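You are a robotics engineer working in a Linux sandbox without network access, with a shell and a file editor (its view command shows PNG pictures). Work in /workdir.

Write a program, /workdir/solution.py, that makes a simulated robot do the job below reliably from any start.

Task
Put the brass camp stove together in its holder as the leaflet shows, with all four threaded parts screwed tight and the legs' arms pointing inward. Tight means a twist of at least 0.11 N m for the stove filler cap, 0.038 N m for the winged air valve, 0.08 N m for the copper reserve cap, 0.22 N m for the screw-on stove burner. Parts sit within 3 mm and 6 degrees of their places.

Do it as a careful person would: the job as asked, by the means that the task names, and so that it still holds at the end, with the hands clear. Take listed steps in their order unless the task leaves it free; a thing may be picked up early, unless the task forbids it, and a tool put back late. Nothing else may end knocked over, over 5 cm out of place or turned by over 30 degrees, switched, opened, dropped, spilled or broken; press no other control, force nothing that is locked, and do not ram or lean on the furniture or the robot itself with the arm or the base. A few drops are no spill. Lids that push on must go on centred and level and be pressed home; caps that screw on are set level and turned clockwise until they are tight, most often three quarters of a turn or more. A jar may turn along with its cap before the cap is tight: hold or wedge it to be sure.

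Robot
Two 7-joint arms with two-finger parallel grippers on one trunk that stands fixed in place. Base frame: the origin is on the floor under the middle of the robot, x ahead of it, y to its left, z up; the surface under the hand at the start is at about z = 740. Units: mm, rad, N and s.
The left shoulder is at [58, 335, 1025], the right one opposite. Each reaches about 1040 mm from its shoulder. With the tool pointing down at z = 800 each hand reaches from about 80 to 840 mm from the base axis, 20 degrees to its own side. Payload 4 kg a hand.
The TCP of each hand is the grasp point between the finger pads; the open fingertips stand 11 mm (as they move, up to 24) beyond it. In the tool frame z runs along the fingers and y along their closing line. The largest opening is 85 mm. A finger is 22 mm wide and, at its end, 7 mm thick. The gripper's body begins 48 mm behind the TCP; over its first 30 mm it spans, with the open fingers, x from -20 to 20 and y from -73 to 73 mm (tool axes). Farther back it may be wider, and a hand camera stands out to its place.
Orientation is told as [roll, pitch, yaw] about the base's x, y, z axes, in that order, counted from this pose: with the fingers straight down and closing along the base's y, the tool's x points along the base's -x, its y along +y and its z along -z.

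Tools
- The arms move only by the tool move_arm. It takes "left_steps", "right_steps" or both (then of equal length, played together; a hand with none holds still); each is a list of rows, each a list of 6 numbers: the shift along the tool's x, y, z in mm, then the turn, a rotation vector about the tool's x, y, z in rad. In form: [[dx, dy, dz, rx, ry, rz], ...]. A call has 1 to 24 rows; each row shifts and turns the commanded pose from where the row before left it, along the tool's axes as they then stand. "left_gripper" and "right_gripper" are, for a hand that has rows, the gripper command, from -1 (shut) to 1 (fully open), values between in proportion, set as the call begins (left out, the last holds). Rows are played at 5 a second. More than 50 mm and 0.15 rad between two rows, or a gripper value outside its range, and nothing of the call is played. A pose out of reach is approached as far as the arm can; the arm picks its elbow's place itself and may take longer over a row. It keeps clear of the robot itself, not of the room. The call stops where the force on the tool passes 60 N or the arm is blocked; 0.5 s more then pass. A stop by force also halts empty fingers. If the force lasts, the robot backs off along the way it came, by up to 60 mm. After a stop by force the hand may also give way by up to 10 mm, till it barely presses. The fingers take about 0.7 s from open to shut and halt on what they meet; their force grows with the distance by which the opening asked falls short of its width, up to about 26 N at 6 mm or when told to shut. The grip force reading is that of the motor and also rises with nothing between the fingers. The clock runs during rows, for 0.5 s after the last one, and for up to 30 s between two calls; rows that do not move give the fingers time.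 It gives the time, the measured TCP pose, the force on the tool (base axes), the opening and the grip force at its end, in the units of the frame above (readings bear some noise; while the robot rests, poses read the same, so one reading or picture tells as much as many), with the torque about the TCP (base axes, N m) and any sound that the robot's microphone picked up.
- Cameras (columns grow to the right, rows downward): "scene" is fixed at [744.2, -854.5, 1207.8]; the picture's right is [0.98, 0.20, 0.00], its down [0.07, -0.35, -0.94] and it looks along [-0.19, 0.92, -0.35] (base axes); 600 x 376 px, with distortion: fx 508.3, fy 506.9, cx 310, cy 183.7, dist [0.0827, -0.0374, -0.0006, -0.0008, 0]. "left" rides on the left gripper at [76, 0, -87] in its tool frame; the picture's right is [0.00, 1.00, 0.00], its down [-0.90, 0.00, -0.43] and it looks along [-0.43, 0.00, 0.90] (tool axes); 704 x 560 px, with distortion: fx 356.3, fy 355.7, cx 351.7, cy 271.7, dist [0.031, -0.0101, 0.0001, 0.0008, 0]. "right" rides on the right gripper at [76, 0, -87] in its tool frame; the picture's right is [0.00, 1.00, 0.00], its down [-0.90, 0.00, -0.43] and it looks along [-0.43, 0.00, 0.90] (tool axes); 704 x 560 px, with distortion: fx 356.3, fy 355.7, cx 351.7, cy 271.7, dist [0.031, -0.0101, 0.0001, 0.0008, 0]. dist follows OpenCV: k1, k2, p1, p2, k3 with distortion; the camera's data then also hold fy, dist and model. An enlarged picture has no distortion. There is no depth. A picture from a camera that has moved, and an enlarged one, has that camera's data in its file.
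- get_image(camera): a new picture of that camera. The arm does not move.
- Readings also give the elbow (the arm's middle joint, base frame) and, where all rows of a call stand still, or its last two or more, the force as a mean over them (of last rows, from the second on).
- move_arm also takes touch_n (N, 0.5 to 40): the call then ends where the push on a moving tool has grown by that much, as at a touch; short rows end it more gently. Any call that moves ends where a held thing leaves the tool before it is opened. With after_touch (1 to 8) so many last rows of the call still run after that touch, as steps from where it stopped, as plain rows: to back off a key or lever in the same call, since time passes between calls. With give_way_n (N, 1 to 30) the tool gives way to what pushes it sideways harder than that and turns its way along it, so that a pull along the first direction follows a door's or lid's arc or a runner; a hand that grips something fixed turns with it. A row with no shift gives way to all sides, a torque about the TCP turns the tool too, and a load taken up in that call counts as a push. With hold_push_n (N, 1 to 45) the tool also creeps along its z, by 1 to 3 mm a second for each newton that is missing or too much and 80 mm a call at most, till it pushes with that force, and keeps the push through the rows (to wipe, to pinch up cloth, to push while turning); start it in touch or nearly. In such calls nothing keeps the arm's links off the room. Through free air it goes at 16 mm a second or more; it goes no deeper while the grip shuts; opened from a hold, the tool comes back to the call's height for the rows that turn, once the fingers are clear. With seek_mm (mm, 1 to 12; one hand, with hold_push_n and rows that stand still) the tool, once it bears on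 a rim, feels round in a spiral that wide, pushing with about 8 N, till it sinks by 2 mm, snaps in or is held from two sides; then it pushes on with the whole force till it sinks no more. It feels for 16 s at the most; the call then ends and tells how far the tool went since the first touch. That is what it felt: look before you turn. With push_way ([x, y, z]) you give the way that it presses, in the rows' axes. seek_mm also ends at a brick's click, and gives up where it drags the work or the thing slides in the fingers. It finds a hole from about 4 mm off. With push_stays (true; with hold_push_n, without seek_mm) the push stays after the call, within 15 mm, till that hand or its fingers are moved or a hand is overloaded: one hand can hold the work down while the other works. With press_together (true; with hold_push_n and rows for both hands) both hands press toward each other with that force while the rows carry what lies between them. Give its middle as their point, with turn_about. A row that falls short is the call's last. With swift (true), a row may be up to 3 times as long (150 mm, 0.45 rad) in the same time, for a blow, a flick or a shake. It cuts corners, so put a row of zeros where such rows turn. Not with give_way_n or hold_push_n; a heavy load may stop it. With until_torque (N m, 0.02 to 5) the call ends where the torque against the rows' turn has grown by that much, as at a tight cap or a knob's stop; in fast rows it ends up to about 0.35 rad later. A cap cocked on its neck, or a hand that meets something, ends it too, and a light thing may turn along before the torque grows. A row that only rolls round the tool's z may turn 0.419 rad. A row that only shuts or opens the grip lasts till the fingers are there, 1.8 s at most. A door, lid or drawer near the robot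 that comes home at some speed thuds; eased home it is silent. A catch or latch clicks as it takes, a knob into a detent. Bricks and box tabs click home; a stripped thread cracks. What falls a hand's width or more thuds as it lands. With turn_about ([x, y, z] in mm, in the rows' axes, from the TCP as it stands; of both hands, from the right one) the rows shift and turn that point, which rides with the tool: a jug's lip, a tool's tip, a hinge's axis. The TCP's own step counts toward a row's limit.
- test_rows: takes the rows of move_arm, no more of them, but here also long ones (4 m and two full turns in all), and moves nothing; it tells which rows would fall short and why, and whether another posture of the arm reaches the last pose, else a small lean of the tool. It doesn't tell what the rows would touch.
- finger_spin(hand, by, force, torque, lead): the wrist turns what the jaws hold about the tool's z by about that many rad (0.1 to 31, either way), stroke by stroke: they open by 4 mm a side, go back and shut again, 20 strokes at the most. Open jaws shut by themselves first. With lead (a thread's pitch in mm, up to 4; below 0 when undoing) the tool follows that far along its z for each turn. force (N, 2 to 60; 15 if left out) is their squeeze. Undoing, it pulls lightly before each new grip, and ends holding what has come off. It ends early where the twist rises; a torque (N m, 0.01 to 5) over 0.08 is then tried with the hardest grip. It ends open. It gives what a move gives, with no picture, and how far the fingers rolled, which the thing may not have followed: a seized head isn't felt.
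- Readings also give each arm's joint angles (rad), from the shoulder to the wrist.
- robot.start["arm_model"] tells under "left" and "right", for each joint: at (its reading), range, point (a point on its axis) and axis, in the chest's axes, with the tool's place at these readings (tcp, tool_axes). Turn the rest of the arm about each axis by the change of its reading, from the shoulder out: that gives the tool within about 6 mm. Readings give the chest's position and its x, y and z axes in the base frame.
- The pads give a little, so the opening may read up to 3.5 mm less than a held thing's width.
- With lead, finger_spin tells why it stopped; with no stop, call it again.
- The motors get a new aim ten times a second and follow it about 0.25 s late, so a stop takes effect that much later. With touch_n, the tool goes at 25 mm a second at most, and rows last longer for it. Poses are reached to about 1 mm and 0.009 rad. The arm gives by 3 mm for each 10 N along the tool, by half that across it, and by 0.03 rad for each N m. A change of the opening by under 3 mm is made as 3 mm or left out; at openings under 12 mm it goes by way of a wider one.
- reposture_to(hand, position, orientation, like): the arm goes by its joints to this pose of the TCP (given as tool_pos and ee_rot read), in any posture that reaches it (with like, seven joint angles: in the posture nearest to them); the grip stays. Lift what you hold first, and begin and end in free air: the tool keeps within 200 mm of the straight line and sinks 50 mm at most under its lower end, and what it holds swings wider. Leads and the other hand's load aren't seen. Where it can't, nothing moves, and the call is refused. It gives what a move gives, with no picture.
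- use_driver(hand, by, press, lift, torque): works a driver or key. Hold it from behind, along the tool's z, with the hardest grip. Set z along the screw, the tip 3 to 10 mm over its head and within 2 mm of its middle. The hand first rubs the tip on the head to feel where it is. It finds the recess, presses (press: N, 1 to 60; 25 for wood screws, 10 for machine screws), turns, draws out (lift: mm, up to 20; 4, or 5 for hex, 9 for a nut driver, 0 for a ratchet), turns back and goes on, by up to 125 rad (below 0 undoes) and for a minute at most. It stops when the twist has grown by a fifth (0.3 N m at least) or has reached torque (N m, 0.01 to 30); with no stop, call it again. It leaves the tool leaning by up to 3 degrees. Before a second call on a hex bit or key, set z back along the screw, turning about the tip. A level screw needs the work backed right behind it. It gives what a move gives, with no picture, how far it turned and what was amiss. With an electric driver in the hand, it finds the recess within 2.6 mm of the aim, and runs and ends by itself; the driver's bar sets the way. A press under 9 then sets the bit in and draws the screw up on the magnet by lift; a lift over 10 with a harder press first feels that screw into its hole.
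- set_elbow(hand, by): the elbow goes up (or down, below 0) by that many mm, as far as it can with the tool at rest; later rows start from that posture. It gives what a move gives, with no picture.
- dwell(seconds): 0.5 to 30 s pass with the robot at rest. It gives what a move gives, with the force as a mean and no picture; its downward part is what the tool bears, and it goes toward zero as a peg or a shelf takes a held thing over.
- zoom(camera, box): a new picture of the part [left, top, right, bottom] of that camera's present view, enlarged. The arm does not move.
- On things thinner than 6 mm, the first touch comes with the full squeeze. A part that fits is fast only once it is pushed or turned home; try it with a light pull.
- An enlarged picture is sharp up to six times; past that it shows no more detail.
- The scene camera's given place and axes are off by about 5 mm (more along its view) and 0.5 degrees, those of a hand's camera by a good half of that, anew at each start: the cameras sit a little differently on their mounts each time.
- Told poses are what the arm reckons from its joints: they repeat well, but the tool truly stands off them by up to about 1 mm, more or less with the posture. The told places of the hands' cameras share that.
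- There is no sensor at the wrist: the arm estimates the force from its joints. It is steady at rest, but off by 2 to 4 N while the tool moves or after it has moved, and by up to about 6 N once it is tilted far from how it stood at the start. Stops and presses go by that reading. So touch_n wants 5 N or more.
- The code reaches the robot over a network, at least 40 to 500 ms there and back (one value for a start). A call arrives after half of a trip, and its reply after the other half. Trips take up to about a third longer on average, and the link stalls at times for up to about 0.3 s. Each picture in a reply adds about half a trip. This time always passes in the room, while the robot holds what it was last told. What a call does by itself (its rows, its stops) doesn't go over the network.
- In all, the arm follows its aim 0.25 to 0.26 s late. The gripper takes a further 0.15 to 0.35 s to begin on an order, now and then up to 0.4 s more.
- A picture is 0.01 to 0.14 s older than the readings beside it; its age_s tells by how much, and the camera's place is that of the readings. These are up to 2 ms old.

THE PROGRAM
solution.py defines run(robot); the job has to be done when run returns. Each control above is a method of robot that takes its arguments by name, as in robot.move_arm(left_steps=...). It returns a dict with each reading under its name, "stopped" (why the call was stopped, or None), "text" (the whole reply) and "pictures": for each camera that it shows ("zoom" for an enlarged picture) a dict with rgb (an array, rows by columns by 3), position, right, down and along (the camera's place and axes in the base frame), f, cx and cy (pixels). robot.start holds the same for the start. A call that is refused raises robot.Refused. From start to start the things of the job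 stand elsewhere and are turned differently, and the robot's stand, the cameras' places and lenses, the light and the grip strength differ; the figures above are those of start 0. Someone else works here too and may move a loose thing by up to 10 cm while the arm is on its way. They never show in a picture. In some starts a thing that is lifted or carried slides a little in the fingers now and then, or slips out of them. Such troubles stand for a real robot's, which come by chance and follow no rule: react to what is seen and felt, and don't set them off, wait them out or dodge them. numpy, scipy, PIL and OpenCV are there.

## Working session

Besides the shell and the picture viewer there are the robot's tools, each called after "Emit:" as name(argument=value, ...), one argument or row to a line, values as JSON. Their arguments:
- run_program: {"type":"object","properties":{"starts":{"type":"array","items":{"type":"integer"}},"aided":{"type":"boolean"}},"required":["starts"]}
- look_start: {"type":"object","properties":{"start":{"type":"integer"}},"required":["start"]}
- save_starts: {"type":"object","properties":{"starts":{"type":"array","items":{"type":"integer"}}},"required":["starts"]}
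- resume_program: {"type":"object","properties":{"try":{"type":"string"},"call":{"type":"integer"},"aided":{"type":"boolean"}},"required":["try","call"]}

Start 0 reads:
t: 0.0
left_tool_pos: [496.9, 219.9, 1018.7]
left_ee_rot: [0.0, 0.0, 0.0]
left_wrist_force: [0.0, 0.0, 0.0]
left_moment: [0.0, 0.0, 0.0]
left_finger_gap: 85.3
left_grasp_force: 0.0
left_joint angles: [-0.405, 0.588, -1.103, 1.473, 0.527, 1.401, 2.424]
left_elbow: [266.9, 427.8, 1378.1]
right_tool_pos: [446.3, -108.5, 1052.3]
right_ee_rot: [0.0, 0.0, 0.0]
right_wrist_force: [0.0, 0.0, 0.0]
right_moment: [0.0, 0.0, 0.0]
right_finger_gap: 85.3
right_grasp_force: 0.1
right_joint angles: [0.143, 0.386, -0.559, 1.419, 0.204, 1.393, 2.438]
right_elbow: [215.0, -314.0, 1416.0]
chest position: [-0.0, -0.0, 1024.7]
chest axes: [[1.0, 0.0, 0.0], [0.0, 1.0, 0.0], [0.0, 0.0, 1.0]]
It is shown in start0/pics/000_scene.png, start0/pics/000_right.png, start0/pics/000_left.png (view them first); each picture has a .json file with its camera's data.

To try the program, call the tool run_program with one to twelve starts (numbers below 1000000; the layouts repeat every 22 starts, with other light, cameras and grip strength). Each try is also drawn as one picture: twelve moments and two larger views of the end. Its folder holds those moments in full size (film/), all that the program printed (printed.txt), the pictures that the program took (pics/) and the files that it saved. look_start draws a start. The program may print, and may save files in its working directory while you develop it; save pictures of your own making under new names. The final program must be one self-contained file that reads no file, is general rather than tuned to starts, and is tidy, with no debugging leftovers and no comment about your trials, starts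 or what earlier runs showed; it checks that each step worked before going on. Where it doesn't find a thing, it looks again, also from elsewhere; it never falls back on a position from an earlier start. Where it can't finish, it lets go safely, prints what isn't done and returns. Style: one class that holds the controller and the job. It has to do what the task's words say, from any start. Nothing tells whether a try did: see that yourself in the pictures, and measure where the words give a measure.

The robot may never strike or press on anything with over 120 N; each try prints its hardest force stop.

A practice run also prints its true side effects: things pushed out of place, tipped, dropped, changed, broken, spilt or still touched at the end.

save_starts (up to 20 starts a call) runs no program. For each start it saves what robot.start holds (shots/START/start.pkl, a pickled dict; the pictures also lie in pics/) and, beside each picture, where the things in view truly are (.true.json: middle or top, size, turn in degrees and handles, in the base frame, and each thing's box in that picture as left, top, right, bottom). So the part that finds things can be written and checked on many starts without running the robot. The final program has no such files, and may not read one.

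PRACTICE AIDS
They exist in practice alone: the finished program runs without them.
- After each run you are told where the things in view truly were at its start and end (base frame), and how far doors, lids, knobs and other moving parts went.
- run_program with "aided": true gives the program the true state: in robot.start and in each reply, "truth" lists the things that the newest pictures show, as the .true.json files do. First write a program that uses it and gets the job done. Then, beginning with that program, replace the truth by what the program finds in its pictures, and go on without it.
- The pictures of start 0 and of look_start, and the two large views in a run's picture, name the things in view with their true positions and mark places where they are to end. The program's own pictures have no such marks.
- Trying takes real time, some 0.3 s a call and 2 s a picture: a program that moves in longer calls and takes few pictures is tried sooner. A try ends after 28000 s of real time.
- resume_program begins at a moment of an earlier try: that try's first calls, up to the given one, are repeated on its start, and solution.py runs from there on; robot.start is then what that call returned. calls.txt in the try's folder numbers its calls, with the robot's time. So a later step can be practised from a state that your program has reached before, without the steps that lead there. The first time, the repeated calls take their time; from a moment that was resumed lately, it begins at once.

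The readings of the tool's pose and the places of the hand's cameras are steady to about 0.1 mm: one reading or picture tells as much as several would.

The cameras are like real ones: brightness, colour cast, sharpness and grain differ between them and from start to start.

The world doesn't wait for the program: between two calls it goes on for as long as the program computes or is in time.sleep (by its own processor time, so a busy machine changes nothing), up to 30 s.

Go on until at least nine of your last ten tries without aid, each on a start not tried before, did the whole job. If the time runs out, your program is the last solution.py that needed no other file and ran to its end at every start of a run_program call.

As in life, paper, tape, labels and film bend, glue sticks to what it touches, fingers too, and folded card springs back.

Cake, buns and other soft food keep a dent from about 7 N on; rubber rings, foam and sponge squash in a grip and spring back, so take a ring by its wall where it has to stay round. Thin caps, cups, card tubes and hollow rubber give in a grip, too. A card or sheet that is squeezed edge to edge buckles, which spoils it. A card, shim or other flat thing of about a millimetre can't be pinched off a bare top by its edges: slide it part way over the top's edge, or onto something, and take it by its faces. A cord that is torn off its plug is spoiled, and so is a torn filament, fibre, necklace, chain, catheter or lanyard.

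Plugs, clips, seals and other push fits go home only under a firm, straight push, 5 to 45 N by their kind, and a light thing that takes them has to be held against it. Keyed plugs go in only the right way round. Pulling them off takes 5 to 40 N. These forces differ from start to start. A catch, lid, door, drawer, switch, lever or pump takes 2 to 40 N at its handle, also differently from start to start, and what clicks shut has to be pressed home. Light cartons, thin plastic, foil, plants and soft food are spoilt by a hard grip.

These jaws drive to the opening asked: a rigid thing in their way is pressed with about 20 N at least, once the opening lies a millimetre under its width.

```bash
cd /workdir; ls -laR . | head -50; cat start0/pics/*.json; nproc; free -g; python3 -c "import sys, numpy, scipy, cv2, PIL; print(sys.version, numpy.__version__, scipy.__version__, cv2.__version__)"
```

```text
.:
total 16
drwxr-xr-x  4 agent agent 4096 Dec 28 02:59 .
drwxr-xr-x 22 root  root  4096 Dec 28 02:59 ..
drwxr-xr-x  2 agent agent 4096 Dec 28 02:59 pics
drwxr-xr-x  3 agent agent 4096 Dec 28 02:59 start0

./pics:
total 8
drwxr-xr-x 2 agent agent 4096 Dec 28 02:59 .
drwxr-xr-x 4 agent agent 4096 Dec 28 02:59 ..

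./start0:
total 12
drwxr-xr-x 3 agent agent 4096 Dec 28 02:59 .
drwxr-xr-x 4 agent agent 4096 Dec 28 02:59 ..
drwxr-xr-x 2 agent agent 4096 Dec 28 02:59 pics

./start0/pics:
total 1408
drwxr-xr-x 2 agent agent   4096 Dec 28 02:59 .
drwxr-xr-x 3 agent agent   4096 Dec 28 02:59 ..
-rw-r--r-- 1 agent agent    271 Jan  1  1970 000_left.json
-rw-r--r-- 1 agent agent 604791 Jan  1  1970 000_left.png
-rw-r--r-- 1 agent agent    266 Jan  1  1970 000_right.json
-rw-r--r-- 1 agent agent 500267 Jan  1  1970 000_right.png
-rw-r--r-- 1 agent agent    275 Jan  1  1970 000_scene.json
-rw-r--r-- 1 agent agent 308585 Jan  1  1970 000_scene.png
{"position": [420.4, 219.9, 1105.9], "right": [0.0012, 1.0, 0.0004], "down": [0.9026, -0.0012, 0.4305], "along": [0.4305, -0.0001, -0.9026], "f": 356.3, "cx": 351.7, "cy": 271.7, "fy": 355.7, "dist": [0.031, -0.0101, 0.0001, 0.0008, 0], "model": "radial", "age_s": 0.046}{"position": [369.8, -109.5, 1139.1], "right": [0.0001, 1.0, 0.0001], "down": [0.903, -0.0002, 0.4297], "along": [0.4297, 0.0, -0.903], "f": 356.3, "cx": 351.7, "cy": 271.7, "fy": 355.7, "dist": [0.031, -0.0101, 0.0001, 0.0008, 0], "model": "radial", "age_s": 0.034}{"position": [744.2, -854.5, 1207.8], "right": [0.9789, 0.2046, 0.0], "down": [0.0721, -0.3452, -0.9357], "along": [-0.1914, 0.916, -0.3527], "f": 508.3, "cx": 310.0, "cy": 183.7, "fy": 506.9, "dist": [0.0827, -0.0374, -0.0006, -0.0008, 0], "model": "radial", "age_s": 0.069}2
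               total        used        free      shared  buff/cache   available
Mem:               3           0           3           0           0           3
Swap:              0           0           0
3.13.15 (main, Aug  5 2026, 12:25:43) [GCC 15.3.0] 2.3.5 1.16.1 4.12.0
```

View /workdir/start0/pics/000_scene.png

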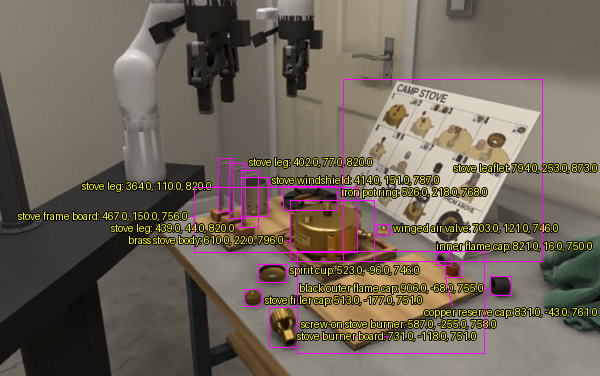

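View /workdir/start0/pics/000_right.png

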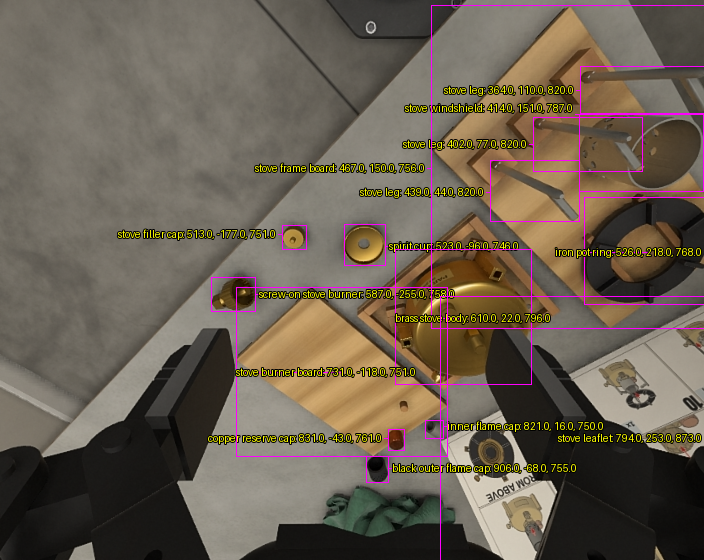

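View /workdir/start0/pics/000_left.png

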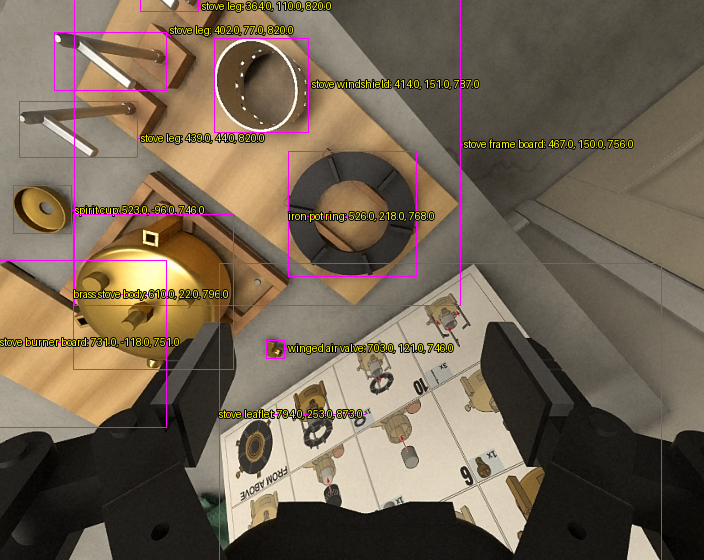

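Emit:
save_starts(
  starts=[0,1,2,3,4,5,6,7,8,9,10,11,12,13,14,15,16,17,18,19],
)

```text
shots/0: start.pkl, pics/000_scene.true.json, pics/000_right.true.json, pics/000_left.true.json
shots/1: start.pkl, pics/000_scene.true.json, pics/000_right.true.json, pics/000_left.true.json
shots/2: start.pkl, pics/000_scene.true.json, pics/000_right.true.json, pics/000_left.true.json
shots/3: start.pkl, pics/000_scene.true.json, pics/000_right.true.json, pics/000_left.true.json
shots/4: start.pkl, pics/000_scene.true.json, pics/000_right.true.json, pics/000_left.true.json
shots/5: start.pkl, pics/000_scene.true.json, pics/000_right.true.json, pics/000_left.true.json
shots/6: start.pkl, pics/000_scene.true.json, pics/000_right.true.json, pics/000_left.true.json
shots/7: start.pkl, pics/000_scene.true.json, pics/000_right.true.json, pics/000_left.true.json
shots/8: start.pkl, pics/000_scene.true.json, pics/000_right.true.json, pics/000_left.true.json
shots/9: start.pkl, pics/000_scene.true.json, pics/000_right.true.json, pics/000_left.true.json
shots/10: start.pkl, pics/000_scene.true.json, pics/000_right.true.json, pics/000_left.true.json
shots/11: start.pkl, pics/000_scene.true.json, pics/000_right.true.json, pics/000_left.true.json
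shots/12: start.pkl, pics/000_scene.true.json, pics/000_right.true.json, pics/000_left.true.json
shots/13: start.pkl, pics/000_scene.true.json, pics/000_right.true.json, pics/000_left.true.json
shots/14: start.pkl, pics/000_scene.true.json, pics/000_right.true.json, pics/000_left.true.json
shots/15: start.pkl, pics/000_scene.true.json, pics/000_right.true.json, pics/000_left.true.json
shots/16: start.pkl, pics/000_scene.true.json, pics/000_right.true.json, pics/000_left.true.json
shots/17: start.pkl, pics/000_scene.true.json, pics/000_right.true.json, pics/000_left.true.json
shots/18: start.pkl, pics/000_scene.true.json, pics/000_right.true.json, pics/000_left.true.json
shots/19: start.pkl, pics/000_scene.true.json, pics/000_right.true.json, pics/000_left.true.json
```

```bash
cd /workdir; cat > solution.py <<'EOF'
import numpy as np
from PIL import Image
def run(robot):
    print({k:(v if k not in('pictures','text') else '') for k,v in robot.start.items()})
    for i,box in enumerate([[340,70,550,265],[370,75,470,170],[450,80,550,175],[345,140,445,235],[425,160,535,265],[270,180,400,280],[200,140,350,250]]):
        r=robot.zoom(camera='scene',box=box)
        p=r['pictures']['zoom']
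        print({k:(v if k!='rgb' else v.shape) for k,v in p.items()})
        Image.fromarray(p['rgb']).save(f'z{i}.png')
    print(r['text'])
EOF
```

```text
(no output)
```

Emit:
run_program(
  starts=[0],
  aided=true,
)

```text
start 0: the program ran to its end; ended at 2 s after 7 calls; force stops 0; side effects: none; picture: runs/002_start0/film.png
truly, at the start (base frame, mm): spirit cup middle [523.0, -96.0, 746.0], turned -8.0 degrees; inner flame cap middle [821.0, 16.0, 750.0], turned -40.0 degrees; black outer flame cap middle [906.0, -68.0, 755.0], turned -75.0 degrees; stove windshield middle [414.0, 151.0, 787.0], turned -41.0 degrees; stove leg middle [364.0, 110.0, 820.0], turned -131.0 degrees; stove leg middle [402.0, 77.0, 820.0], turned -131.0 degrees; stove leg middle [439.0, 44.0, 820.0], turned -131.0 degrees; iron pot ring middle [526.0, 218.0, 768.0], turned -41.0 degrees; stove filler cap middle [513.0, -177.0, 751.0], turned -140.0 degrees; winged air valve middle [703.0, 121.0, 746.0], turned -3.0 degrees; copper reserve cap middle [831.0, -43.0, 761.0], turned 127.0 degrees; screw-on stove burner middle [587.0, -255.0, 758.0], turned -78.0 degrees; stove frame board middle [467.0, 150.0, 756.0], turned -41.0 degrees; brass stove body middle [610.0, 22.0, 796.0], turned -45.0 degrees; stove leaflet middle [794.0, 253.0, 873.0], turned -50.0 degrees; stove burner board middle [731.0, -118.0, 751.0], turned -45.0 degrees
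truly, at the end (base frame, mm): spirit cup middle [523.0, -96.0, 746.0], turned -8.0 degrees; inner flame cap middle [821.0, 16.0, 750.0], turned -40.0 degrees; black outer flame cap middle [906.0, -68.0, 755.0], turned -75.0 degrees; stove windshield middle [414.0, 151.0, 787.0], turned -41.0 degrees; stove leg middle [364.0, 110.0, 820.0], turned -131.0 degrees; stove leg middle [402.0, 77.0, 820.0], turned -131.0 degrees; stove leg middle [439.0, 44.0, 820.0], turned -131.0 degrees; iron pot ring middle [526.0, 218.0, 768.0], turned -41.0 degrees; stove filler cap middle [513.0, -177.0, 751.0], turned -140.0 degrees; winged air valve middle [703.0, 121.0, 746.0], turned -3.0 degrees; copper reserve cap middle [831.0, -43.0, 761.0], turned 127.0 degrees; screw-on stove burner middle [587.0, -255.0, 758.0], turned -78.0 degrees; stove frame board middle [467.0, 150.0, 756.0], turned -41.0 degrees; brass stove body middle [610.0, 22.0, 796.0], turned -45.0 degrees; stove leaflet middle [794.0, 253.0, 873.0], turned -50.0 degrees; stove burner board middle [731.0, -118.0, 751.0], turned -45.0 degrees
05433], [-2.19911, 2.19911], [-3.05433, 3.05433], [0.03491, 2.53073], [-3.05433, 3.05433], [-2.04204, 2.04204], [-3.05433, 3.05433]], 'point': [[60.0, -330.0, -128.4], [60.8, -335.3, 0.0], [140.1, -330.3, 194.9], [214.7, -314.1, 391.0], [367.2, -176.4, 355.5], [446.5, -108.7, 336.9], [446.4, -108.6, 169.4]], 'axis': [[0.0, 0.0, 1.0], [-0.1425, 0.9898, 0.0], [-0.3729, -0.0537, -0.9263], [-0.6068, 0.7694, 0.1997], [-0.7501, -0.6374, 0.1764], [-0.6475, 0.7621, 0.0003], [0.0002, -0.0002, 1.0]], 'slides': [False, False, False, False, False, False, False], 'tcp': [446.3, -108.5, 27.4], 'tool_axes': [[-1.0, -0.0004, 0.0002], [-0.0004, 1.0, 0.0002], [-0.0002, 0.0002, -1.0]]}}}
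{'position': array([ 744.2, -854.5, 1207.8]), 'right': array([0.9789, 0.2046, 0.    ]), 'down': array([ 0.0721, -0.3452, -0.9357]), 'along': array([-0.1914,  0.916 , -0.3527]), 'f': 982.4, 'cx': 42.5, 'cy': 219.2, 'age_s': 0.056, 'rgb': (377, 600, 3)}
{'position': array([ 744.2, -854.5, 1207.8]), 'right': array([0.9789, 0.2046, 0.    ]), 'down': array([ 0.0721, -0.3452, -0.9357]), 'along': array([-0.1914,  0.916 , -0.3527]), 'f': 2018.9, 'cx': -134.3, 'cy': 430.6, 'age_s': 0.064, 'rgb': (377, 600, 3)}
{'position': array([ 744.2, -854.5, 1207.8]), 'right': array([0.9789, 0.2046, 0.    ]), 'down': array([ 0.0721, -0.3452, -0.9357]), 'along': array([-0.1914,  0.916 , -0.3527]), 'f': 2025.9, 'cx': -447.9, 'cy': 410.6, 'age_s': 0.102, 'rgb': (377, 600, 3)}
{'position': array([ 744.2, -854.5, 1207.8]), 'right': array([0.9789, 0.2046, 0.    ]), 'down': array([ 0.0721, -0.3452, -0.9357]), 'along': array([-0.1914,  0.916 , -0.3527]), 'f': 2011.9, 'cx': -35.2, 'cy': 173.2, 'age_s': 0.043, 'rgb': (377, 600, 3)}
{'position': array([ 744.2, -854.5, 1207.8]), 'right': array([0.9789, 0.2046, 0.    ]), 'down': array([ 0.0721, -0.3452, -0.9357]), 'along': array([-0.1914,  0.916 , -0.3527]), 'f': 1827.2, 'cx': -304.7, 'cy': 84.9, 'age_s': 0.081, 'rgb': (377, 600, 3)}
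{'position': array([ 744.2, -854.5, 1207.8]), 'right': array([0.9789, 0.2046, 0.    ]), 'down': array([ 0.0721, -0.3452, -0.9357]), 'along': array([-0.1914,  0.916 , -0.3527]), 'f': 1915.1, 'cx': 205.9, 'cy': 13.7, 'age_s': 0.098, 'rgb': (377, 600, 3)}
{'position': array([ 744.2, -854.5, 1207.8]), 'right': array([0.9789, 0.2046, 0.    ]), 'down': array([ 0.0721, -0.3452, -0.9357]), 'along': array([-0.1914,  0.916 , -0.3527]), 'f': 1737.9, 'cx': 418.9, 'cy': 149.6, 'age_s': 0.05, 'rgb': (377, 600, 3)}
3.42 times; it has an f, cx and cy of its own
```

```bash
cd /workdir; ls runs/002_start0 runs/002_start0/*; cat runs/002_start0/printed.txt | head -c 5000; echo; cat shots/0/pics/000_scene.true.json
```

```text
runs/002_start0/calls.txt
runs/002_start0/film.png
runs/002_start0/printed.txt
runs/002_start0/solution.py
runs/002_start0/z0.png
runs/002_start0/z1.png
runs/002_start0/z2.png
runs/002_start0/z3.png
runs/002_start0/z4.png
runs/002_start0/z5.png
runs/002_start0/z6.png

runs/002_start0:
calls.txt
film
film.png
pics
printed.txt
solution.py
z0.png
z1.png
z2.png
z3.png
z4.png
z5.png
z6.png

runs/002_start0/film:
00_0s.png
01_0s.png
02_0s.png
03_0s.png
04_0s.png
05_0s.png
06_2s.png
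07_2s.png
08_2s.png
09_2s.png
10_2s.png
11_2s.png

runs/002_start0/pics:
000_left.json
000_left.png
000_right.json
000_right.png
000_scene.json
000_scene.png
001_zoom.json
001_zoom.png
002_zoom.json
002_zoom.png
003_zoom.json
003_zoom.png
004_zoom.json
004_zoom.png
005_zoom.json
005_zoom.png
006_zoom.json
006_zoom.png
007_zoom.json
007_zoom.png
{'stopped': None, 'text': '', 't': 0.0, 'left_tool_pos': [496.9, 219.9, 1018.7], 'left_ee_rot': [0.0, 0.0, 0.0], 'left_wrist_force': [0.0, 0.0, 0.0], 'left_moment': [0.0, 0.0, 0.0], 'left_finger_gap': 85.3, 'left_grasp_force': 0.0, 'left_joint angles': [-0.405, 0.588, -1.103, 1.473, 0.527, 1.401, 2.424], 'left_elbow': [266.9, 427.8, 1378.1], 'right_tool_pos': [446.3, -108.5, 1052.3], 'right_ee_rot': [0.0, 0.0, 0.0], 'right_wrist_force': [0.0, 0.0, 0.0], 'right_moment': [0.0, 0.0, 0.0], 'right_finger_gap': 85.3, 'right_grasp_force': 0.1, 'right_joint angles': [0.143, 0.386, -0.559, 1.419, 0.204, 1.393, 2.438], 'right_elbow': [215.0, -314.0, 1416.0], 'chest position': [-0.0, -0.0, 1024.7], 'chest axes': [[1.0, 0.0, 0.0], [0.0, 1.0, 0.0], [0.0, 0.0, 1.0]], 'truth': [{'name': 'spirit cup', 'centre': [523.0, -96.0, 746.0], 'size': [48.0, 48.0, 12.0], 'yaw': -8.0, 'tilt': 0, 'foot_top_z': [740.0, 752.0]}, {'name': 'inner flame cap', 'centre': [821.0, 16.0, 750.0], 'size': [20.0, 20.0, 18.0], 'yaw': -40.0, 'tilt': 90, 'foot_top_z': [738.0, 762.0]}, {'name': 'black outer flame cap', 'centre': [906.0, -68.0, 755.0], 'size': [30.0, 30.0, 24.0], 'yaw': -75.0, 'tilt': 89, 'foot_top_z': [733.0, 776.0]}, {'name': 'stove windshield', 'centre': [414.0, 151.0, 787.0], 'size': [58.0, 57.0, 70.0], 'yaw': -41.0, 'tilt': 0, 'foot_top_z': [752.0, 822.0]}, {'name': 'stove leg', 'centre': [364.0, 110.0, 820.0], 'size': [36.0, 7.0, 137.0], 'yaw': -131.0,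 'tilt': 2, 'foot_top_z': [751.0, 889.0]}, {'name': 'stove leg', 'centre': [402.0, 77.0, 820.0], 'size': [36.0, 7.0, 137.0], 'yaw': -131.0, 'tilt': 2, 'foot_top_z': [751.0, 889.0]}, {'name': 'stove leg', 'centre': [439.0, 44.0, 820.0], 'size': [36.0, 7.0, 137.0], 'yaw': -131.0, 'tilt': 2, 'foot_top_z': [751.0, 889.0]}, {'name': 'iron pot ring', 'centre': [526.0, 218.0, 768.0], 'size': [127.0, 127.0, 13.0], 'yaw': -41.0, 'tilt': 0, 'foot_top_z': [762.0, 775.0]}, {'name': 'stove filler cap', 'centre': [513.0, -177.0, 751.0], 'size': [26.0, 26.0, 22.0], 'yaw': -140.0, 'tilt': 0, 'foot_top_z': [740.0, 762.0]}, {'name': 'winged air valve', 'centre': [703.0, 121.0, 746.0], 'size': [25.0, 13.0, 21.0], 'yaw': -3.0, 'tilt': 114, 'foot_top_z': [736.0, 756.0]}, {'name': 'copper reserve cap', 'centre': [831.0, -43.0, 761.0], 'size': [23.0, 23.0, 18.0], 'yaw': 127.0, 'tilt': 0, 'foot_top_z': [752.0, 770.0]}, {'name': 'screw-on stove burner', 'centre': [587.0, -255.0, 758.0], 'size': [38.0, 38.0, 54.0], 'yaw': -78.0, 'tilt': 72, 'foot_top_z': [729.0, 786.0]}, {'name': 'stove frame board', 'centre': [467.0, 150.0, 756.0], 'size': [160.0, 330.0, 32.0], 'yaw': -41.0, 'tilt': 0, 'foot_top_z': [740.0, 772.0]}, {'name': 'brass stove body', 'centre': [610.0, 22.0, 796.0], 'size': [153.0, 142.0, 94.0], 'yaw': -45.0, 'tilt': 0, 'foot_top_z': [749.0, 843.0]}, {'name': 'stove leaflet', 'centre': [794.0, 253.0, 873.0], 'size': [420.0, 193.0, 265.0], 'yaw': -50.0, 'tilt': 0, 'foot_top_z': [740.0, 1005.0]}, {'name': 'stove burner board', 'centre': [731.0, -118.0, 751.0], 'size': [150.0, 270.0, 23.0], 'yaw': -45.0, 'tilt': 0, 'foot_top_z': [740.0, 763.0]}], 'pictures': '', 'arm_model': {'left': {'at': [-0.40457, 0.58783, -1.10235, 1.47341, 0.52657, 1.40167, 2.42461], 'range': [[-3.05433, 3.05433], [-2.19911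, 2.19911], [-3.05433, 3.05433], [0.03491, 2.53073], [-3.05433, 3.05433], [-2.04204, 2.04204], [-3.05433, 3.05433]], 'point': [[60.0, 330.0, -128.4], [57.9, 334.9, 0.0], [162.6, 386.7, 175.1], [266.7, 428.1, 353.3], [418.3, 288.6, 321.4], [496.9, 219.8, 303.5], [496.8, 219.8, 136.1]], 'axis': [[0.0, 0.0, -1.0], [-0.3936, 0.9193, 0.0], [0.5098, 0.2183, 0.8322], [0.5048, 0.7073, -0.4948], [0.7429, -0.6479, -0.1683], [0.6574, 0.7536, 0.0007], [0.0004, 0.0005, -1.0]], 'slides': [False, False, False, False, False, False, False], 'tcp': [496.9, 219.8, -6.0], 'tool_axes': [[-1.0, 0.0004, -0.0004], [0.0004, 1.0, 0.0005], [0.0004, 0.0005, -1.0]]}, 'right': {'at': [0.14294, 0.38624, -0.55868, 1.41965, 0.20403, 1.39347, 2.4377], 'range': [[-3.05433, 3.05433], [-2.19911, 2.19911], [-3.05433, 3.05433], [0.03491, 2.53073], [-3.05433, 3.05433], [-2.04204, 2.04204], [-3.05433, 3.05433]], 'point': [[60.0, -330.0, -128.4], [60.8, -335.3, 0.0], [140.1, -330.3, 194.9], [214.7, -314.1, 391.0], [367.2, -176.4, 355.5], [446.5, -108.7, 336.9], [446.4, -108.6, 169.4]], 'axis': [[0.0, 0.0, 1.0], [-0.1425, 0.9898, 0.0], [-0.3729, -0.0537, -0.9263], [-0.6068, 0.7694, 0.1997], [-0.7501, -0.6374, 0.1764], [-0.6475, 0.7621, 0.0003], [0.0002, -0.0002, 1.0]], 'slides': [False, False, False, False, False, False, False], 'tcp': [446.3, -108.5, 27.4], 'tool_axes': [[-1.0, -0.0004, 0.0002], [-0.0004, 1.0, 0.0002], [-0.0002, 0.0002, -1.0]]}}}
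{'position': array([ 744.2, -854.5, 1207.8]), 'right': array([0.9789, 0.2046, 0.    ]), 'down': array([ 0.0721, -0.3452, -0.9357]), 'along': array([-0.1914,  0.916 , -0.3527]), 'f': 982.4, 'cx': 42.5, 'cy': 219.2, 'age_s': 0.056, 'rgb': (377, 600, 3)}
{'position': array([ 744.2, -854.5, 1207.8]), 'right': ar
{"time_s": 0.0, "things": [{"name": "spirit cup", "centre": [523.0, -96.0, 746.0], "size": [48.0, 48.0, 12.0], "yaw": -8.0, "tilt": 0, "foot_top_z": [740.0, 752.0], "box": [258, 264, 286, 282]}, {"name": "inner flame cap", "centre": [821.0, 16.0, 750.0], "size": [20.0, 20.0, 18.0], "yaw": -40.0, "tilt": 90, "foot_top_z": [738.0, 762.0], "box": [436, 252, 451, 265]}, {"name": "black outer flame cap", "centre": [906.0, -68.0, 755.0], "size": [30.0, 30.0, 24.0], "yaw": -75.0, "tilt": 89, "foot_top_z": [733.0, 776.0], "box": [490, 276, 511, 295]}, {"name": "stove windshield", "centre": [414.0, 151.0, 787.0], "size": [58.0, 57.0, 70.0], "yaw": -41.0, "tilt": 0, "foot_top_z": [752.0, 822.0], "box": [241, 177, 268, 216]}, {"name": "stove leg", "centre": [364.0, 110.0, 820.0], "size": [36.0, 7.0, 137.0], "yaw": -131.0, "tilt": 2, "foot_top_z": [751.0, 889.0], "box": [218, 158, 233, 211]}, {"name": "stove leg", "centre": [402.0, 77.0, 820.0], "size": [36.0, 7.0, 137.0], "yaw": -131.0, "tilt": 2, "foot_top_z": [751.0, 889.0], "box": [229, 163, 245, 218]}, {"name": "stove leg", "centre": [439.0, 44.0, 820.0], "size": [36.0, 7.0, 137.0], "yaw": -131.0, "tilt": 2, "foot_top_z": [751.0, 889.0], "box": [241, 170, 258, 227]}, {"name": "iron pot ring", "centre": [526.0, 218.0, 768.0], "size": [127.0, 127.0, 13.0], "yaw": -41.0, "tilt": 0, "foot_top_z": [762.0, 775.0], "box": [283, 186, 337, 210]}, {"name": "stove filler cap", "centre": [513.0, -177.0, 751.0], "size": [26.0, 26.0, 22.0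], "yaw": -140.0, "tilt": 0, "foot_top_z": [740.0, 762.0], "box": [244, 289, 261, 306]}, {"name": "winged air valve", "centre": [703.0, 121.0, 746.0], "size": [25.0, 13.0, 21.0], "yaw": -3.0, "tilt": 114, "foot_top_z": [736.0, 756.0], "box": [377, 224, 389, 235]}, {"name": "copper reserve cap", "centre": [831.0, -43.0, 761.0], "size": [23.0, 23.0, 18.0], "yaw": 127.0, "tilt": 0, "foot_top_z": [752.0, 770.0], "box": [445, 261, 460, 277]}, {"name": "screw-on stove burner", "centre": [587.0, -255.0, 758.0], "size": [38.0, 38.0, 54.0], "yaw": -78.0, "tilt": 72, "foot_top_z": [729.0, 786.0], "box": [269, 307, 297, 347]}, {"name": "stove frame board", "centre": [467.0, 150.0, 756.0], "size": [160.0, 330.0, 32.0], "yaw": -41.0, "tilt": 0, "foot_top_z": [740.0, 772.0], "box": [194, 187, 357, 252]}, {"name": "brass stove body", "centre": [610.0, 22.0, 796.0], "size": [153.0, 142.0, 94.0], "yaw": -45.0, "tilt": 0, "foot_top_z": [749.0, 843.0], "box": [290, 200, 374, 261]}, {"name": "stove leaflet", "centre": [794.0, 253.0, 873.0], "size": [420.0, 193.0, 265.0], "yaw": -50.0, "tilt": 0, "foot_top_z": [740.0, 1005.0], "box": [343, 79, 542, 261]}, {"name": "stove burner board", "centre": [731.0, -118.0, 751.0], "size": [150.0, 270.0, 23.0], "yaw": -45.0, "tilt": 0, "foot_top_z": [740.0, 763.0], "box": [297, 251, 484, 353]}]}
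```

View /workdir/runs/002_start0/z0.png

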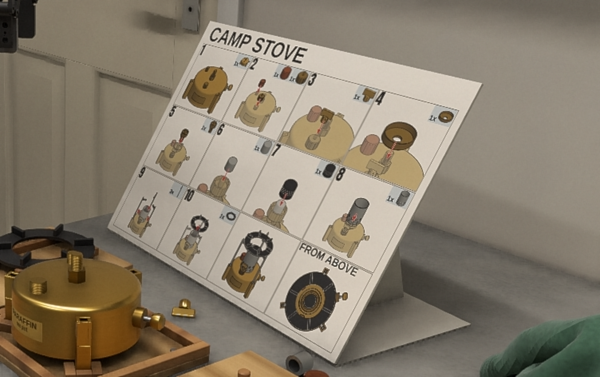

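View /workdir/runs/002_start0/film.png

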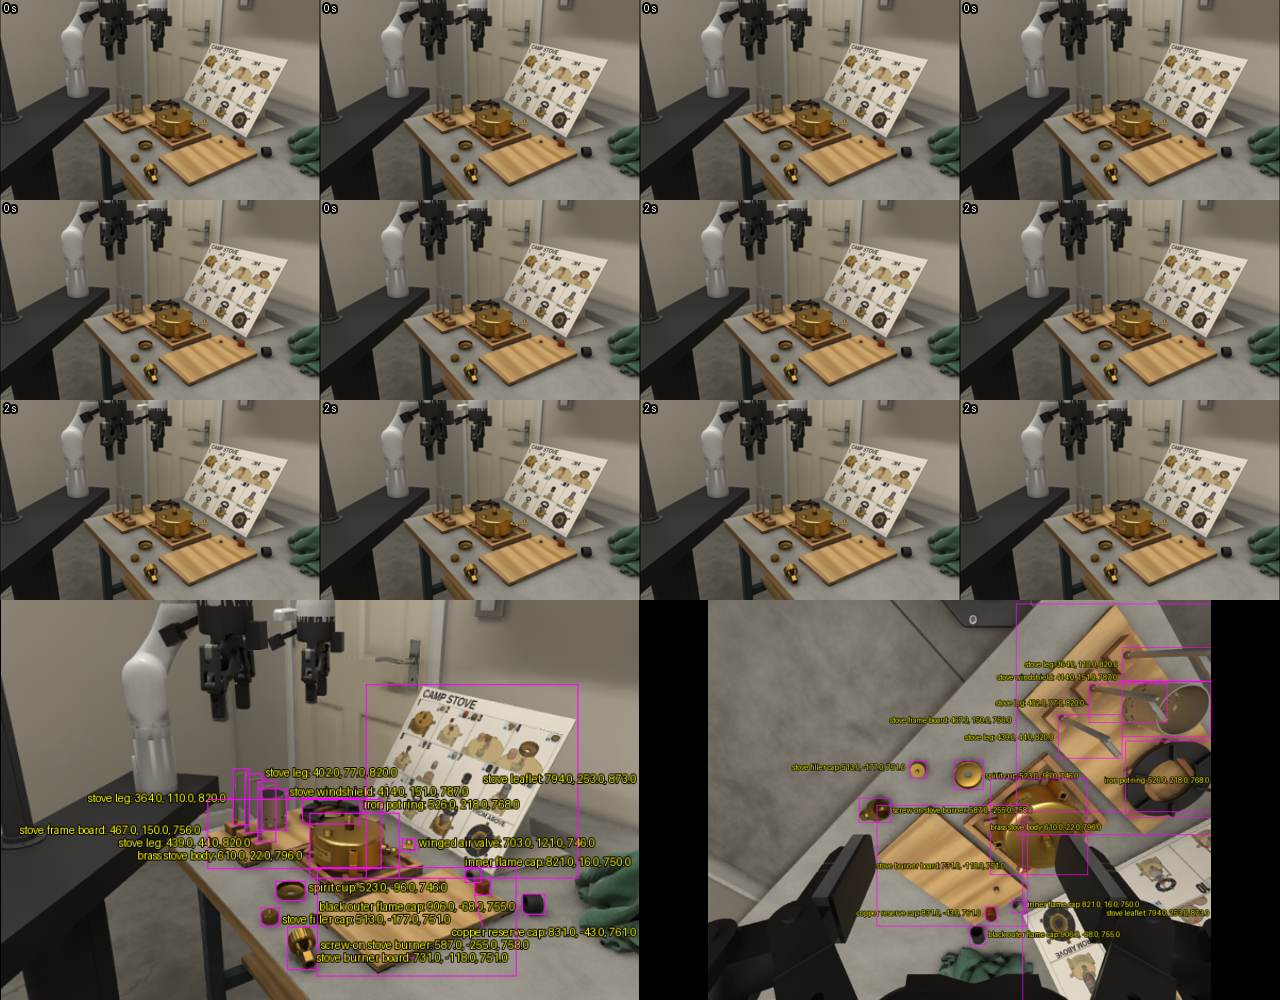

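Emit:
save_starts(
  starts=[22,23,24,25,44,45],
)

```text
shots/22: start.pkl, pics/000_scene.true.json, pics/000_right.true.json, pics/000_left.true.json
shots/23: start.pkl, pics/000_scene.true.json, pics/000_right.true.json, pics/000_left.true.json
shots/24: start.pkl, pics/000_scene.true.json, pics/000_right.true.json, pics/000_left.true.json
shots/25: start.pkl, pics/000_scene.true.json, pics/000_right.true.json, pics/000_left.true.json
shots/44: start.pkl, pics/000_scene.true.json, pics/000_right.true.json, pics/000_left.true.json
shots/45: start.pkl, pics/000_scene.true.json, pics/000_right.true.json, pics/000_left.true.json
```

```bash
cd /workdir; cat > /tmp/lay.py <<'EOF'
import json,glob,pickle,numpy as np
for s in list(range(20))+[22,23,24,44]:
    T={}
    for c in ['scene','left','right']:
        for t in json.load(open(f'shots/{s}/pics/000_{c}.true.json'))['things']:
            T[(t['name'],tuple(t['centre']))]=t
    st=pickle.load(open(f'shots/{s}/start.pkl','rb'))
    sh={'spirit cup':'cup','inner flame cap':'in','black outer flame cap':'out','stove windshield':'ws','stove leg':'leg','iron pot ring':'ring','stove filler cap':'fil','winged air valve':'val','copper reserve cap':'cop','screw-on stove burner':'bur','stove frame board':'FB','brass stove body':'BODY','stove leaflet':'LF','stove burner board':'BB'}
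    o=[]
    for k,t in T.items():
        n=sh.get(t['name'],t['name'])
        if n in('leg','ws','ring'): continue
        o.append(f"{n}({t['centre'][0]:.0f},{t['centre'][1]:.0f},{t['centre'][2]:.0f} y{t['yaw']:.0f}"+(f" t{t['tilt']}" if t['tilt'] else '')+")")
    print(s,' '.join(o))
EOF
python3 /tmp/lay.py
```

```text
0 cup(523,-96,746 y-8) in(821,16,750 y-40 t90) out(906,-68,755 y-75 t89) fil(513,-177,751 y-140) val(703,121,746 y-3 t114) cop(831,-43,761 y127) bur(587,-255,758 y-78 t72) FB(467,150,756 y-41) BODY(610,22,796 y-45) LF(794,253,873 y-50) BB(731,-118,751 y-45)
1 cup(422,-60,746 y-157) in(646,-144,761 y150) out(582,-272,755 y135 t90) fil(494,-11,751 y-109) val(767,53,746 y-84 t114) cop(739,4,751 y-32 t90) bur(444,-126,757 y154 t71) FB(427,184,756 y-48) BODY(575,57,796 y-45) LF(762,316,873 y-32) BB(691,-148,751 y-34)
2 cup(670,67,746 y70) in(800,-44,749 y-35) out(551,-196,752 y153) fil(486,-186,751 y28) val(777,-360,746 y18 t114) cop(631,-349,749 y126) bur(789,-244,766 y-32 t45) FB(436,46,756 y-43) BODY(610,-49,796 y-45) LF(787,187,873 y-40)
3 cup(641,184,746 y-138) in(613,-257,749 y-97) out(670,119,752 y-27) fil(454,17,751 y-139) val(579,-105,758 y-39 t114) cop(396,-35,749 y1) bur(709,32,768 y-173 t63) BODY(575,57,796 y-45) FB(389,158,756 y-43) LF(783,274,873 y-39) BB(679,-99,751 y-45)
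4 cup(485,147,758 y116) in(805,61,749 y-164) out(751,105,752 y57) fil(686,-269,751 y-49) val(596,-74,746 y159 t114) cop(803,-17,761 y8) bur(911,-171,757 y46 t71) FB(523,146,756 y-47) BODY(681,22,796 y-45) LF(873,274,873 y-46)Traceback (most recent call last):
  File "/tmp/lay.py", line 13, in <module>
    o.append(f"{n}({t['centre'][0]:.0f},{t['centre'][1]:.0f},{t['centre'][2]:.0f} y{t['yaw']:.0f}"+(f" t{t['tilt']}" if t['tilt'] else '')+")")
                                                                                    ~^^^^^^^
KeyError: 'yaw'
```

```bash
cd /workdir; sed -i "s/        if n in('leg','ws','ring'): continue/        if n in('leg','ws','ring'): continue\n        if 'yaw' not in t: o.append(str(t)); continue/" /tmp/lay.py; python3 /tmp/lay.py | tail -n +6
python3 - <<'EOF'
import pickle,numpy as np
from PIL import Image
ims=[]
for s in range(20):
    st=pickle.load(open(f'/workdir/shots/{s}/start.pkl','rb'))
    p=st['pictures']['scene']
    print(s,p['rgb'].shape,np.round(p['position']),round(p['f']),st['pictures']['left']['rgb'].shape,st['pictures']['left']['f'],st['chest position'],st['left_tool_pos'],st['right_tool_pos'],st['left_ee_rot'])
    ims.append(np.array(Image.fromarray(p['rgb']).resize((450,282))))
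Image.fromarray(np.vstack([np.hstack(ims[i:i+4]) for i in range(0,20,4)])).save('/tmp/all.png')
EOF
```

```text
5 cup(404,226,758 y-80) in(234,-200,749 y119) out(580,-66,752 y178) fil(581,-192,751 y-129) val(357,-290,746 y24 t103) cop(471,-292,749 y110) bur(569,16,757 y101 t71) BB(410,-200,751 y-90) FB(419,164,756 y-91) BODY(447,-16,796 y-90) {'name': 'green t-shirt', 'centre': [710.0, -384.0, 775.0], 'corners': [[610.0, -355.0, 746.0], [647.0, -487.0, 747.0], [795.0, -422.0, 750.0], [778.0, -275.0, 744.0]], 'top_z': 867.0, 'own_corners': [[715.0, -303.0, 742.0], [733.0, -379.0, 741.0], [612.0, -400.0, 741.0], [783.0, -323.0, 743.0]], 'lies_open': 0.17, 'neck': [658.0, -476.0, 742.0], 'box': [139, 269, 323, 441]}
6 cup(430,1,746 y-60) in(824,-114,749 y0) out(778,-143,764 y8) fil(701,151,751 y125) val(561,-45,746 y101 t114) cop(727,29,761 y-30) bur(530,30,764 y-153 t109) FB(439,206,756 y-44) BODY(610,93,796 y-45) LF(824,292,873 y-35)
7 cup(586,-17,746 y163) in(705,-168,761 y90) out(979,-23,752 y-133) fil(861,103,751 y158) val(698,-267,746 y-168 t114) cop(959,-143,749 y11) bur(627,-130,757 y56 t71) FB(571,166,756 y-42) BODY(716,57,796 y-45) BB(826,-147,751 y-44)
8 cup(428,168,758 y114) in(764,130,749 y119) out(542,-58,752 y-133) fil(689,169,751 y11) val(664,-64,758 y102 t114) cop(754,-35,761 y-3) bur(528,18,757 y130 t72) FB(429,205,756 y-45) BODY(610,93,796 y-45) LF(817,340,873 y-61) BB(739,-100,751 y-65)
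9 cup(441,25,746 y123) in(652,-190,749 y-11) out(775,-36,764 y-123) fil(491,-20,751 y-119) val(741,-235,746 y72 t114) cop(693,-83,761 y128) bur(588,-52,757 y-148 t72) FB(528,227,756 y-43) BODY(681,93,796 y-45) BB(753,-82,751 y-44)
10 cup(418,14,746 y-132) in(742,-165,749 y-37) out(746,78,752 y-117) fil(426,-74,751 y126) val(491,-79,746 y-107 t114) cop(633,-142,761 y-35) bur(502,-138,757 y96 t71) FB(397,166,756 y-45) BODY(575,57,796 y-45) LF(777,296,873 y-41) BB(679,-99,751 y-45)
11 cup(473,99,758 y-132) in(785,-292,761 y41) out(711,-376,752 y-9) fil(629,-286,751 y42) val(562,-89,746 y56 t114) cop(530,-141,749 y61) bur(950,-184,757 y119 t71) FB(533,69,756 y-40) BODY(681,-49,796 y-45)
12 cup(456,-78,746 y-53) in(686,-264,749 y-59) out(714,83,752 y-78) fil(791,-244,751 y170) val(530,-153,746 y144 t114) cop(901,-73,749 y6) bur(546,-126,757 y-117 t71) FB(436,129,756 y-47) BODY(610,22,796 y-45) BB(744,-117,751 y-40)
13 cup(381,134,758 y-177) in(569,-248,749 y11) out(568,-81,758 y-36 t29) fil(424,-91,751 y103) val(509,-210,746 y-75 t114) cop(498,-144,749 y-118) bur(839,-105,758 y-177 t72) FB(398,148,756 y-42) BODY(575,57,796 y-45) BB(678,-97,751 y-44) LF(752,262,873 y-50)
14 cup(439,-160,746 y-57) in(629,69,749 y77) out(491,-80,752 y-82) fil(841,-91,751 y-81) val(524,-149,746 y-23 t114) cop(690,-114,751 y-135 t90) bur(579,-316,757 y1 t71) FB(460,87,756 y-47) BODY(610,-49,796 y-45)
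15 cup(514,-67,746 y133) in(643,-211,749 y-171) out(809,-144,764 y53) fil(855,-25,763 y-153) val(698,173,746 y-130 t114) cop(798,35,761 y104) bur(750,-243,757 y-165 t71) FB(485,172,756 y-42) BODY(645,57,796 y-45) LF(895,258,873 y-46)
16 cup(368,-14,746 y-116) in(461,-61,749 y-123) out(655,-260,757 y-35 t29) fil(776,-187,751 y-38) val(692,137,746 y-33 t114) cop(509,-17,749 y-21) bur(424,9,757 y166 t71) BODY(575,57,796 y-45) FB(409,181,756 y-47) BB(702,-102,751 y-44)
17 cup(374,-33,746 y174) in(693,-90,749 y135) out(660,30,752 y31) fil(445,-63,751 y117) val(359,-173,758 y31 t114) cop(423,-253,761 y-70) bur(674,-300,757 y54 t72) BODY(547,-16,796 y-90) BB(469,-239,751 y-90) FB(522,177,756 y-94) LF(853,-3,873 y-98)
18 cup(423,21,746 y-54) in(699,-182,749 y-32) out(626,-211,752 y33) fil(457,-25,751 y135) val(706,218,746 y70 t114) cop(479,-76,749 y-38) bur(802,40,769 y-103 t72) BODY(575,128,796 y-45) FB(423,255,756 y-49)
19 cup(410,160,758 y57) in(845,-94,749 y81) out(588,-233,752 y-50) fil(489,-151,751 y-176) val(553,-206,746 y-43 t114) cop(761,28,761 y40) bur(630,-106,769 y100 t72) BODY(575,57,796 y-45) FB(434,187,756 y-43) LF(754,318,873 y-42) BB(681,-79,751 y-43)
22 cup(523,-96,746 y-8) in(821,16,750 y-40 t90) out(906,-68,755 y-75 t89) fil(513,-177,751 y-140) val(703,121,746 y-3 t114) cop(831,-43,761 y127) bur(587,-255,758 y-78 t72) BODY(610,22,796 y-45) FB(467,150,756 y-41) BB(731,-118,751 y-45)
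23 cup(422,-60,746 y-157) in(646,-144,761 y150) out(582,-272,755 y135 t90) fil(494,-11,751 y-109) val(767,53,746 y-84 t114) cop(739,4,751 y-32 t90) bur(444,-126,757 y154 t71) FB(427,184,756 y-48) BODY(575,57,796 y-45) BB(691,-148,751 y-34)
24 cup(670,67,746 y70) in(800,-44,749 y-35) out(551,-196,752 y153) fil(486,-186,751 y28) val(777,-360,746 y18 t114) cop(631,-349,749 y126) bur(789,-244,766 y-32 t45) FB(436,46,756 y-43) BODY(610,-49,796 y-45) BB(714,-205,751 y-45) LF(787,187,873 y-40)
44 cup(523,-96,746 y-8) in(821,16,750 y-40 t90) out(906,-68,755 y-75 t89) fil(513,-177,751 y-140) val(703,121,746 y-3 t114) cop(831,-43,761 y127) bur(587,-255,758 y-78 t72) FB(467,150,756 y-41) BODY(610,22,796 y-45) LF(794,253,873 y-50) BB(731,-118,751 y-45)
0 (376, 600, 3) [ 744. -854. 1208.] 508 (560, 704, 3) 356.3 [-0.0, -0.0, 1024.7] [496.9, 219.9, 1018.7] [446.3, -108.5, 1052.3] [0.0, 0.0, 0.0]
1 (376, 600, 3) [1138. -516. 1170.] 496 (560, 704, 3) 356.3 [0.1, -0.0, 1024.8] [477.0, 261.8, 1032.8] [443.9, -117.5, 1077.0] [-0.002, -0.002, 0.005]
2 (376, 600, 3) [ 869. -935. 1127.] 469 (560, 704, 3) 356.3 [0.0, -0.1, 1024.7] [451.3, 88.2, 1036.2] [390.7, -243.2, 1105.9] [0.0, 0.0, 0.0]
3 (376, 600, 3) [ 818. -747. 1189.] 449 (560, 704, 3) 356.3 [-0.1, -0.0, 1024.5] [509.7, 187.6, 1049.6] [438.2, -139.5, 1077.7] [0.0, 0.0, 0.002]
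4 (376, 600, 3) [ 955. -845. 1229.] 508 (560, 704, 3) 356.3 [0.1, -0.2, 1024.8] [495.7, 225.2, 1027.5] [409.7, -208.3, 1089.0] [0.002, -0.002, 0.002]
5 (376, 600, 3) [ 103. -825. 1069.] 495 (560, 704, 3) 356.3 [0.0, 0.1, 1024.6] [430.3, 161.6, 1053.3] [491.8, -231.4, 1039.1] [0.0, 0.0, 0.002]
6 (376, 600, 3) [1016. -645. 1215.] 463 (560, 704, 3) 356.3 [-0.0, -0.1, 1024.7] [469.1, 274.5, 1066.3] [437.0, -143.1, 1105.3] [0.002, -0.002, 0.0]
7 (376, 600, 3) [ 1178. -1121.  1298.] 508 (560, 704, 3) 356.3 [0.1, 0.1, 1024.8] [435.8, 147.9, 1103.1] [503.0, -204.5, 1053.0] [0.0, -0.003, 0.0]
8 (376, 600, 3) [  363. -1048.  1349.] 508 (560, 704, 3) 356.3 [0.1, -0.1, 1024.9] [492.6, 229.2, 1056.3] [444.9, -113.7, 1063.8] [0.0, 0.0, 0.0]
9 (376, 600, 3) [-168.  293. 1220.] 508 (560, 704, 3) 356.3 [-0.0, 0.2, 1024.8] [464.0, 281.7, 1022.0] [510.7, -186.0, 1034.9] [-0.002, 0.0, -0.002]
10 (376, 600, 3) [ 765. -768. 1170.] 480 (560, 704, 3) 356.3 [-0.0, -0.1, 1024.7] [486.3, 241.4, 1045.9] [442.0, -126.3, 1123.1] [-0.002, 0.002, 0.0]
11 (376, 600, 3) [ 596. -964. 1230.] 481 (560, 704, 3) 356.3 [0.0, -0.1, 1024.9] [428.7, 165.6, 1069.1] [408.1, -210.8, 1085.5] [0.0, 0.0, 0.0]
12 (376, 600, 3) [1083. -736. 1104.] 484 (560, 704, 3) 356.3 [0.0, -0.1, 1024.8] [438.2, 139.4, 1085.4] [509.8, -189.0, 1046.0] [0.002, -0.002, -0.002]
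13 (376, 600, 3) [ 732. -868. 1223.] 508 (560, 704, 3) 356.3 [0.0, 0.2, 1024.8] [423.0, 178.0, 1099.6] [432.7, -155.5, 1080.9] [0.002, 0.002, -0.002]
14 (376, 600, 3) [ 989. -737. 1263.] 508 (560, 704, 3) 356.3 [0.0, 0.0, 1024.8] [437.5, 142.2, 1050.8] [409.2, -210.0, 1094.9] [0.0, 0.0, 0.0]
15 (376, 600, 3) [ 1017. -1131.  1191.] 508 (560, 704, 3) 356.3 [0.1, -0.0, 1024.7] [486.5, 243.1, 1020.0] [434.4, -148.9, 1097.8] [0.0, 0.0, 0.002]
16 (376, 600, 3) [-247.  224. 1201.] 508 (560, 704, 3) 356.3 [0.2, 0.0, 1024.6] [399.6, 227.8, 1127.6] [373.8, -44.4, 1038.5] [0.0, -0.002, 0.0]
17 (376, 600, 3) [ 276.  792. 1085.] 508 (560, 704, 3) 356.3 [-0.0, -0.0, 1024.9] [402.6, 222.0, 1112.1] [524.9, -142.2, 1024.1] [0.0, 0.0, 0.0]
18 (376, 600, 3) [ 707. -722. 1266.] 446 (560, 704, 3) 356.3 [0.0, 0.0, 1024.9] [436.0, 450.6, 1122.4] [377.0, 2.0, 1064.6] [0.0, -0.002, 0.0]
19 (376, 600, 3) [  657. -1200.  1298.] 508 (560, 704, 3) 356.3 [0.0, -0.1, 1024.7] [503.1, 204.5, 1025.6] [509.7, -188.8, 1025.5] [0.0, 0.002, 0.003]
```

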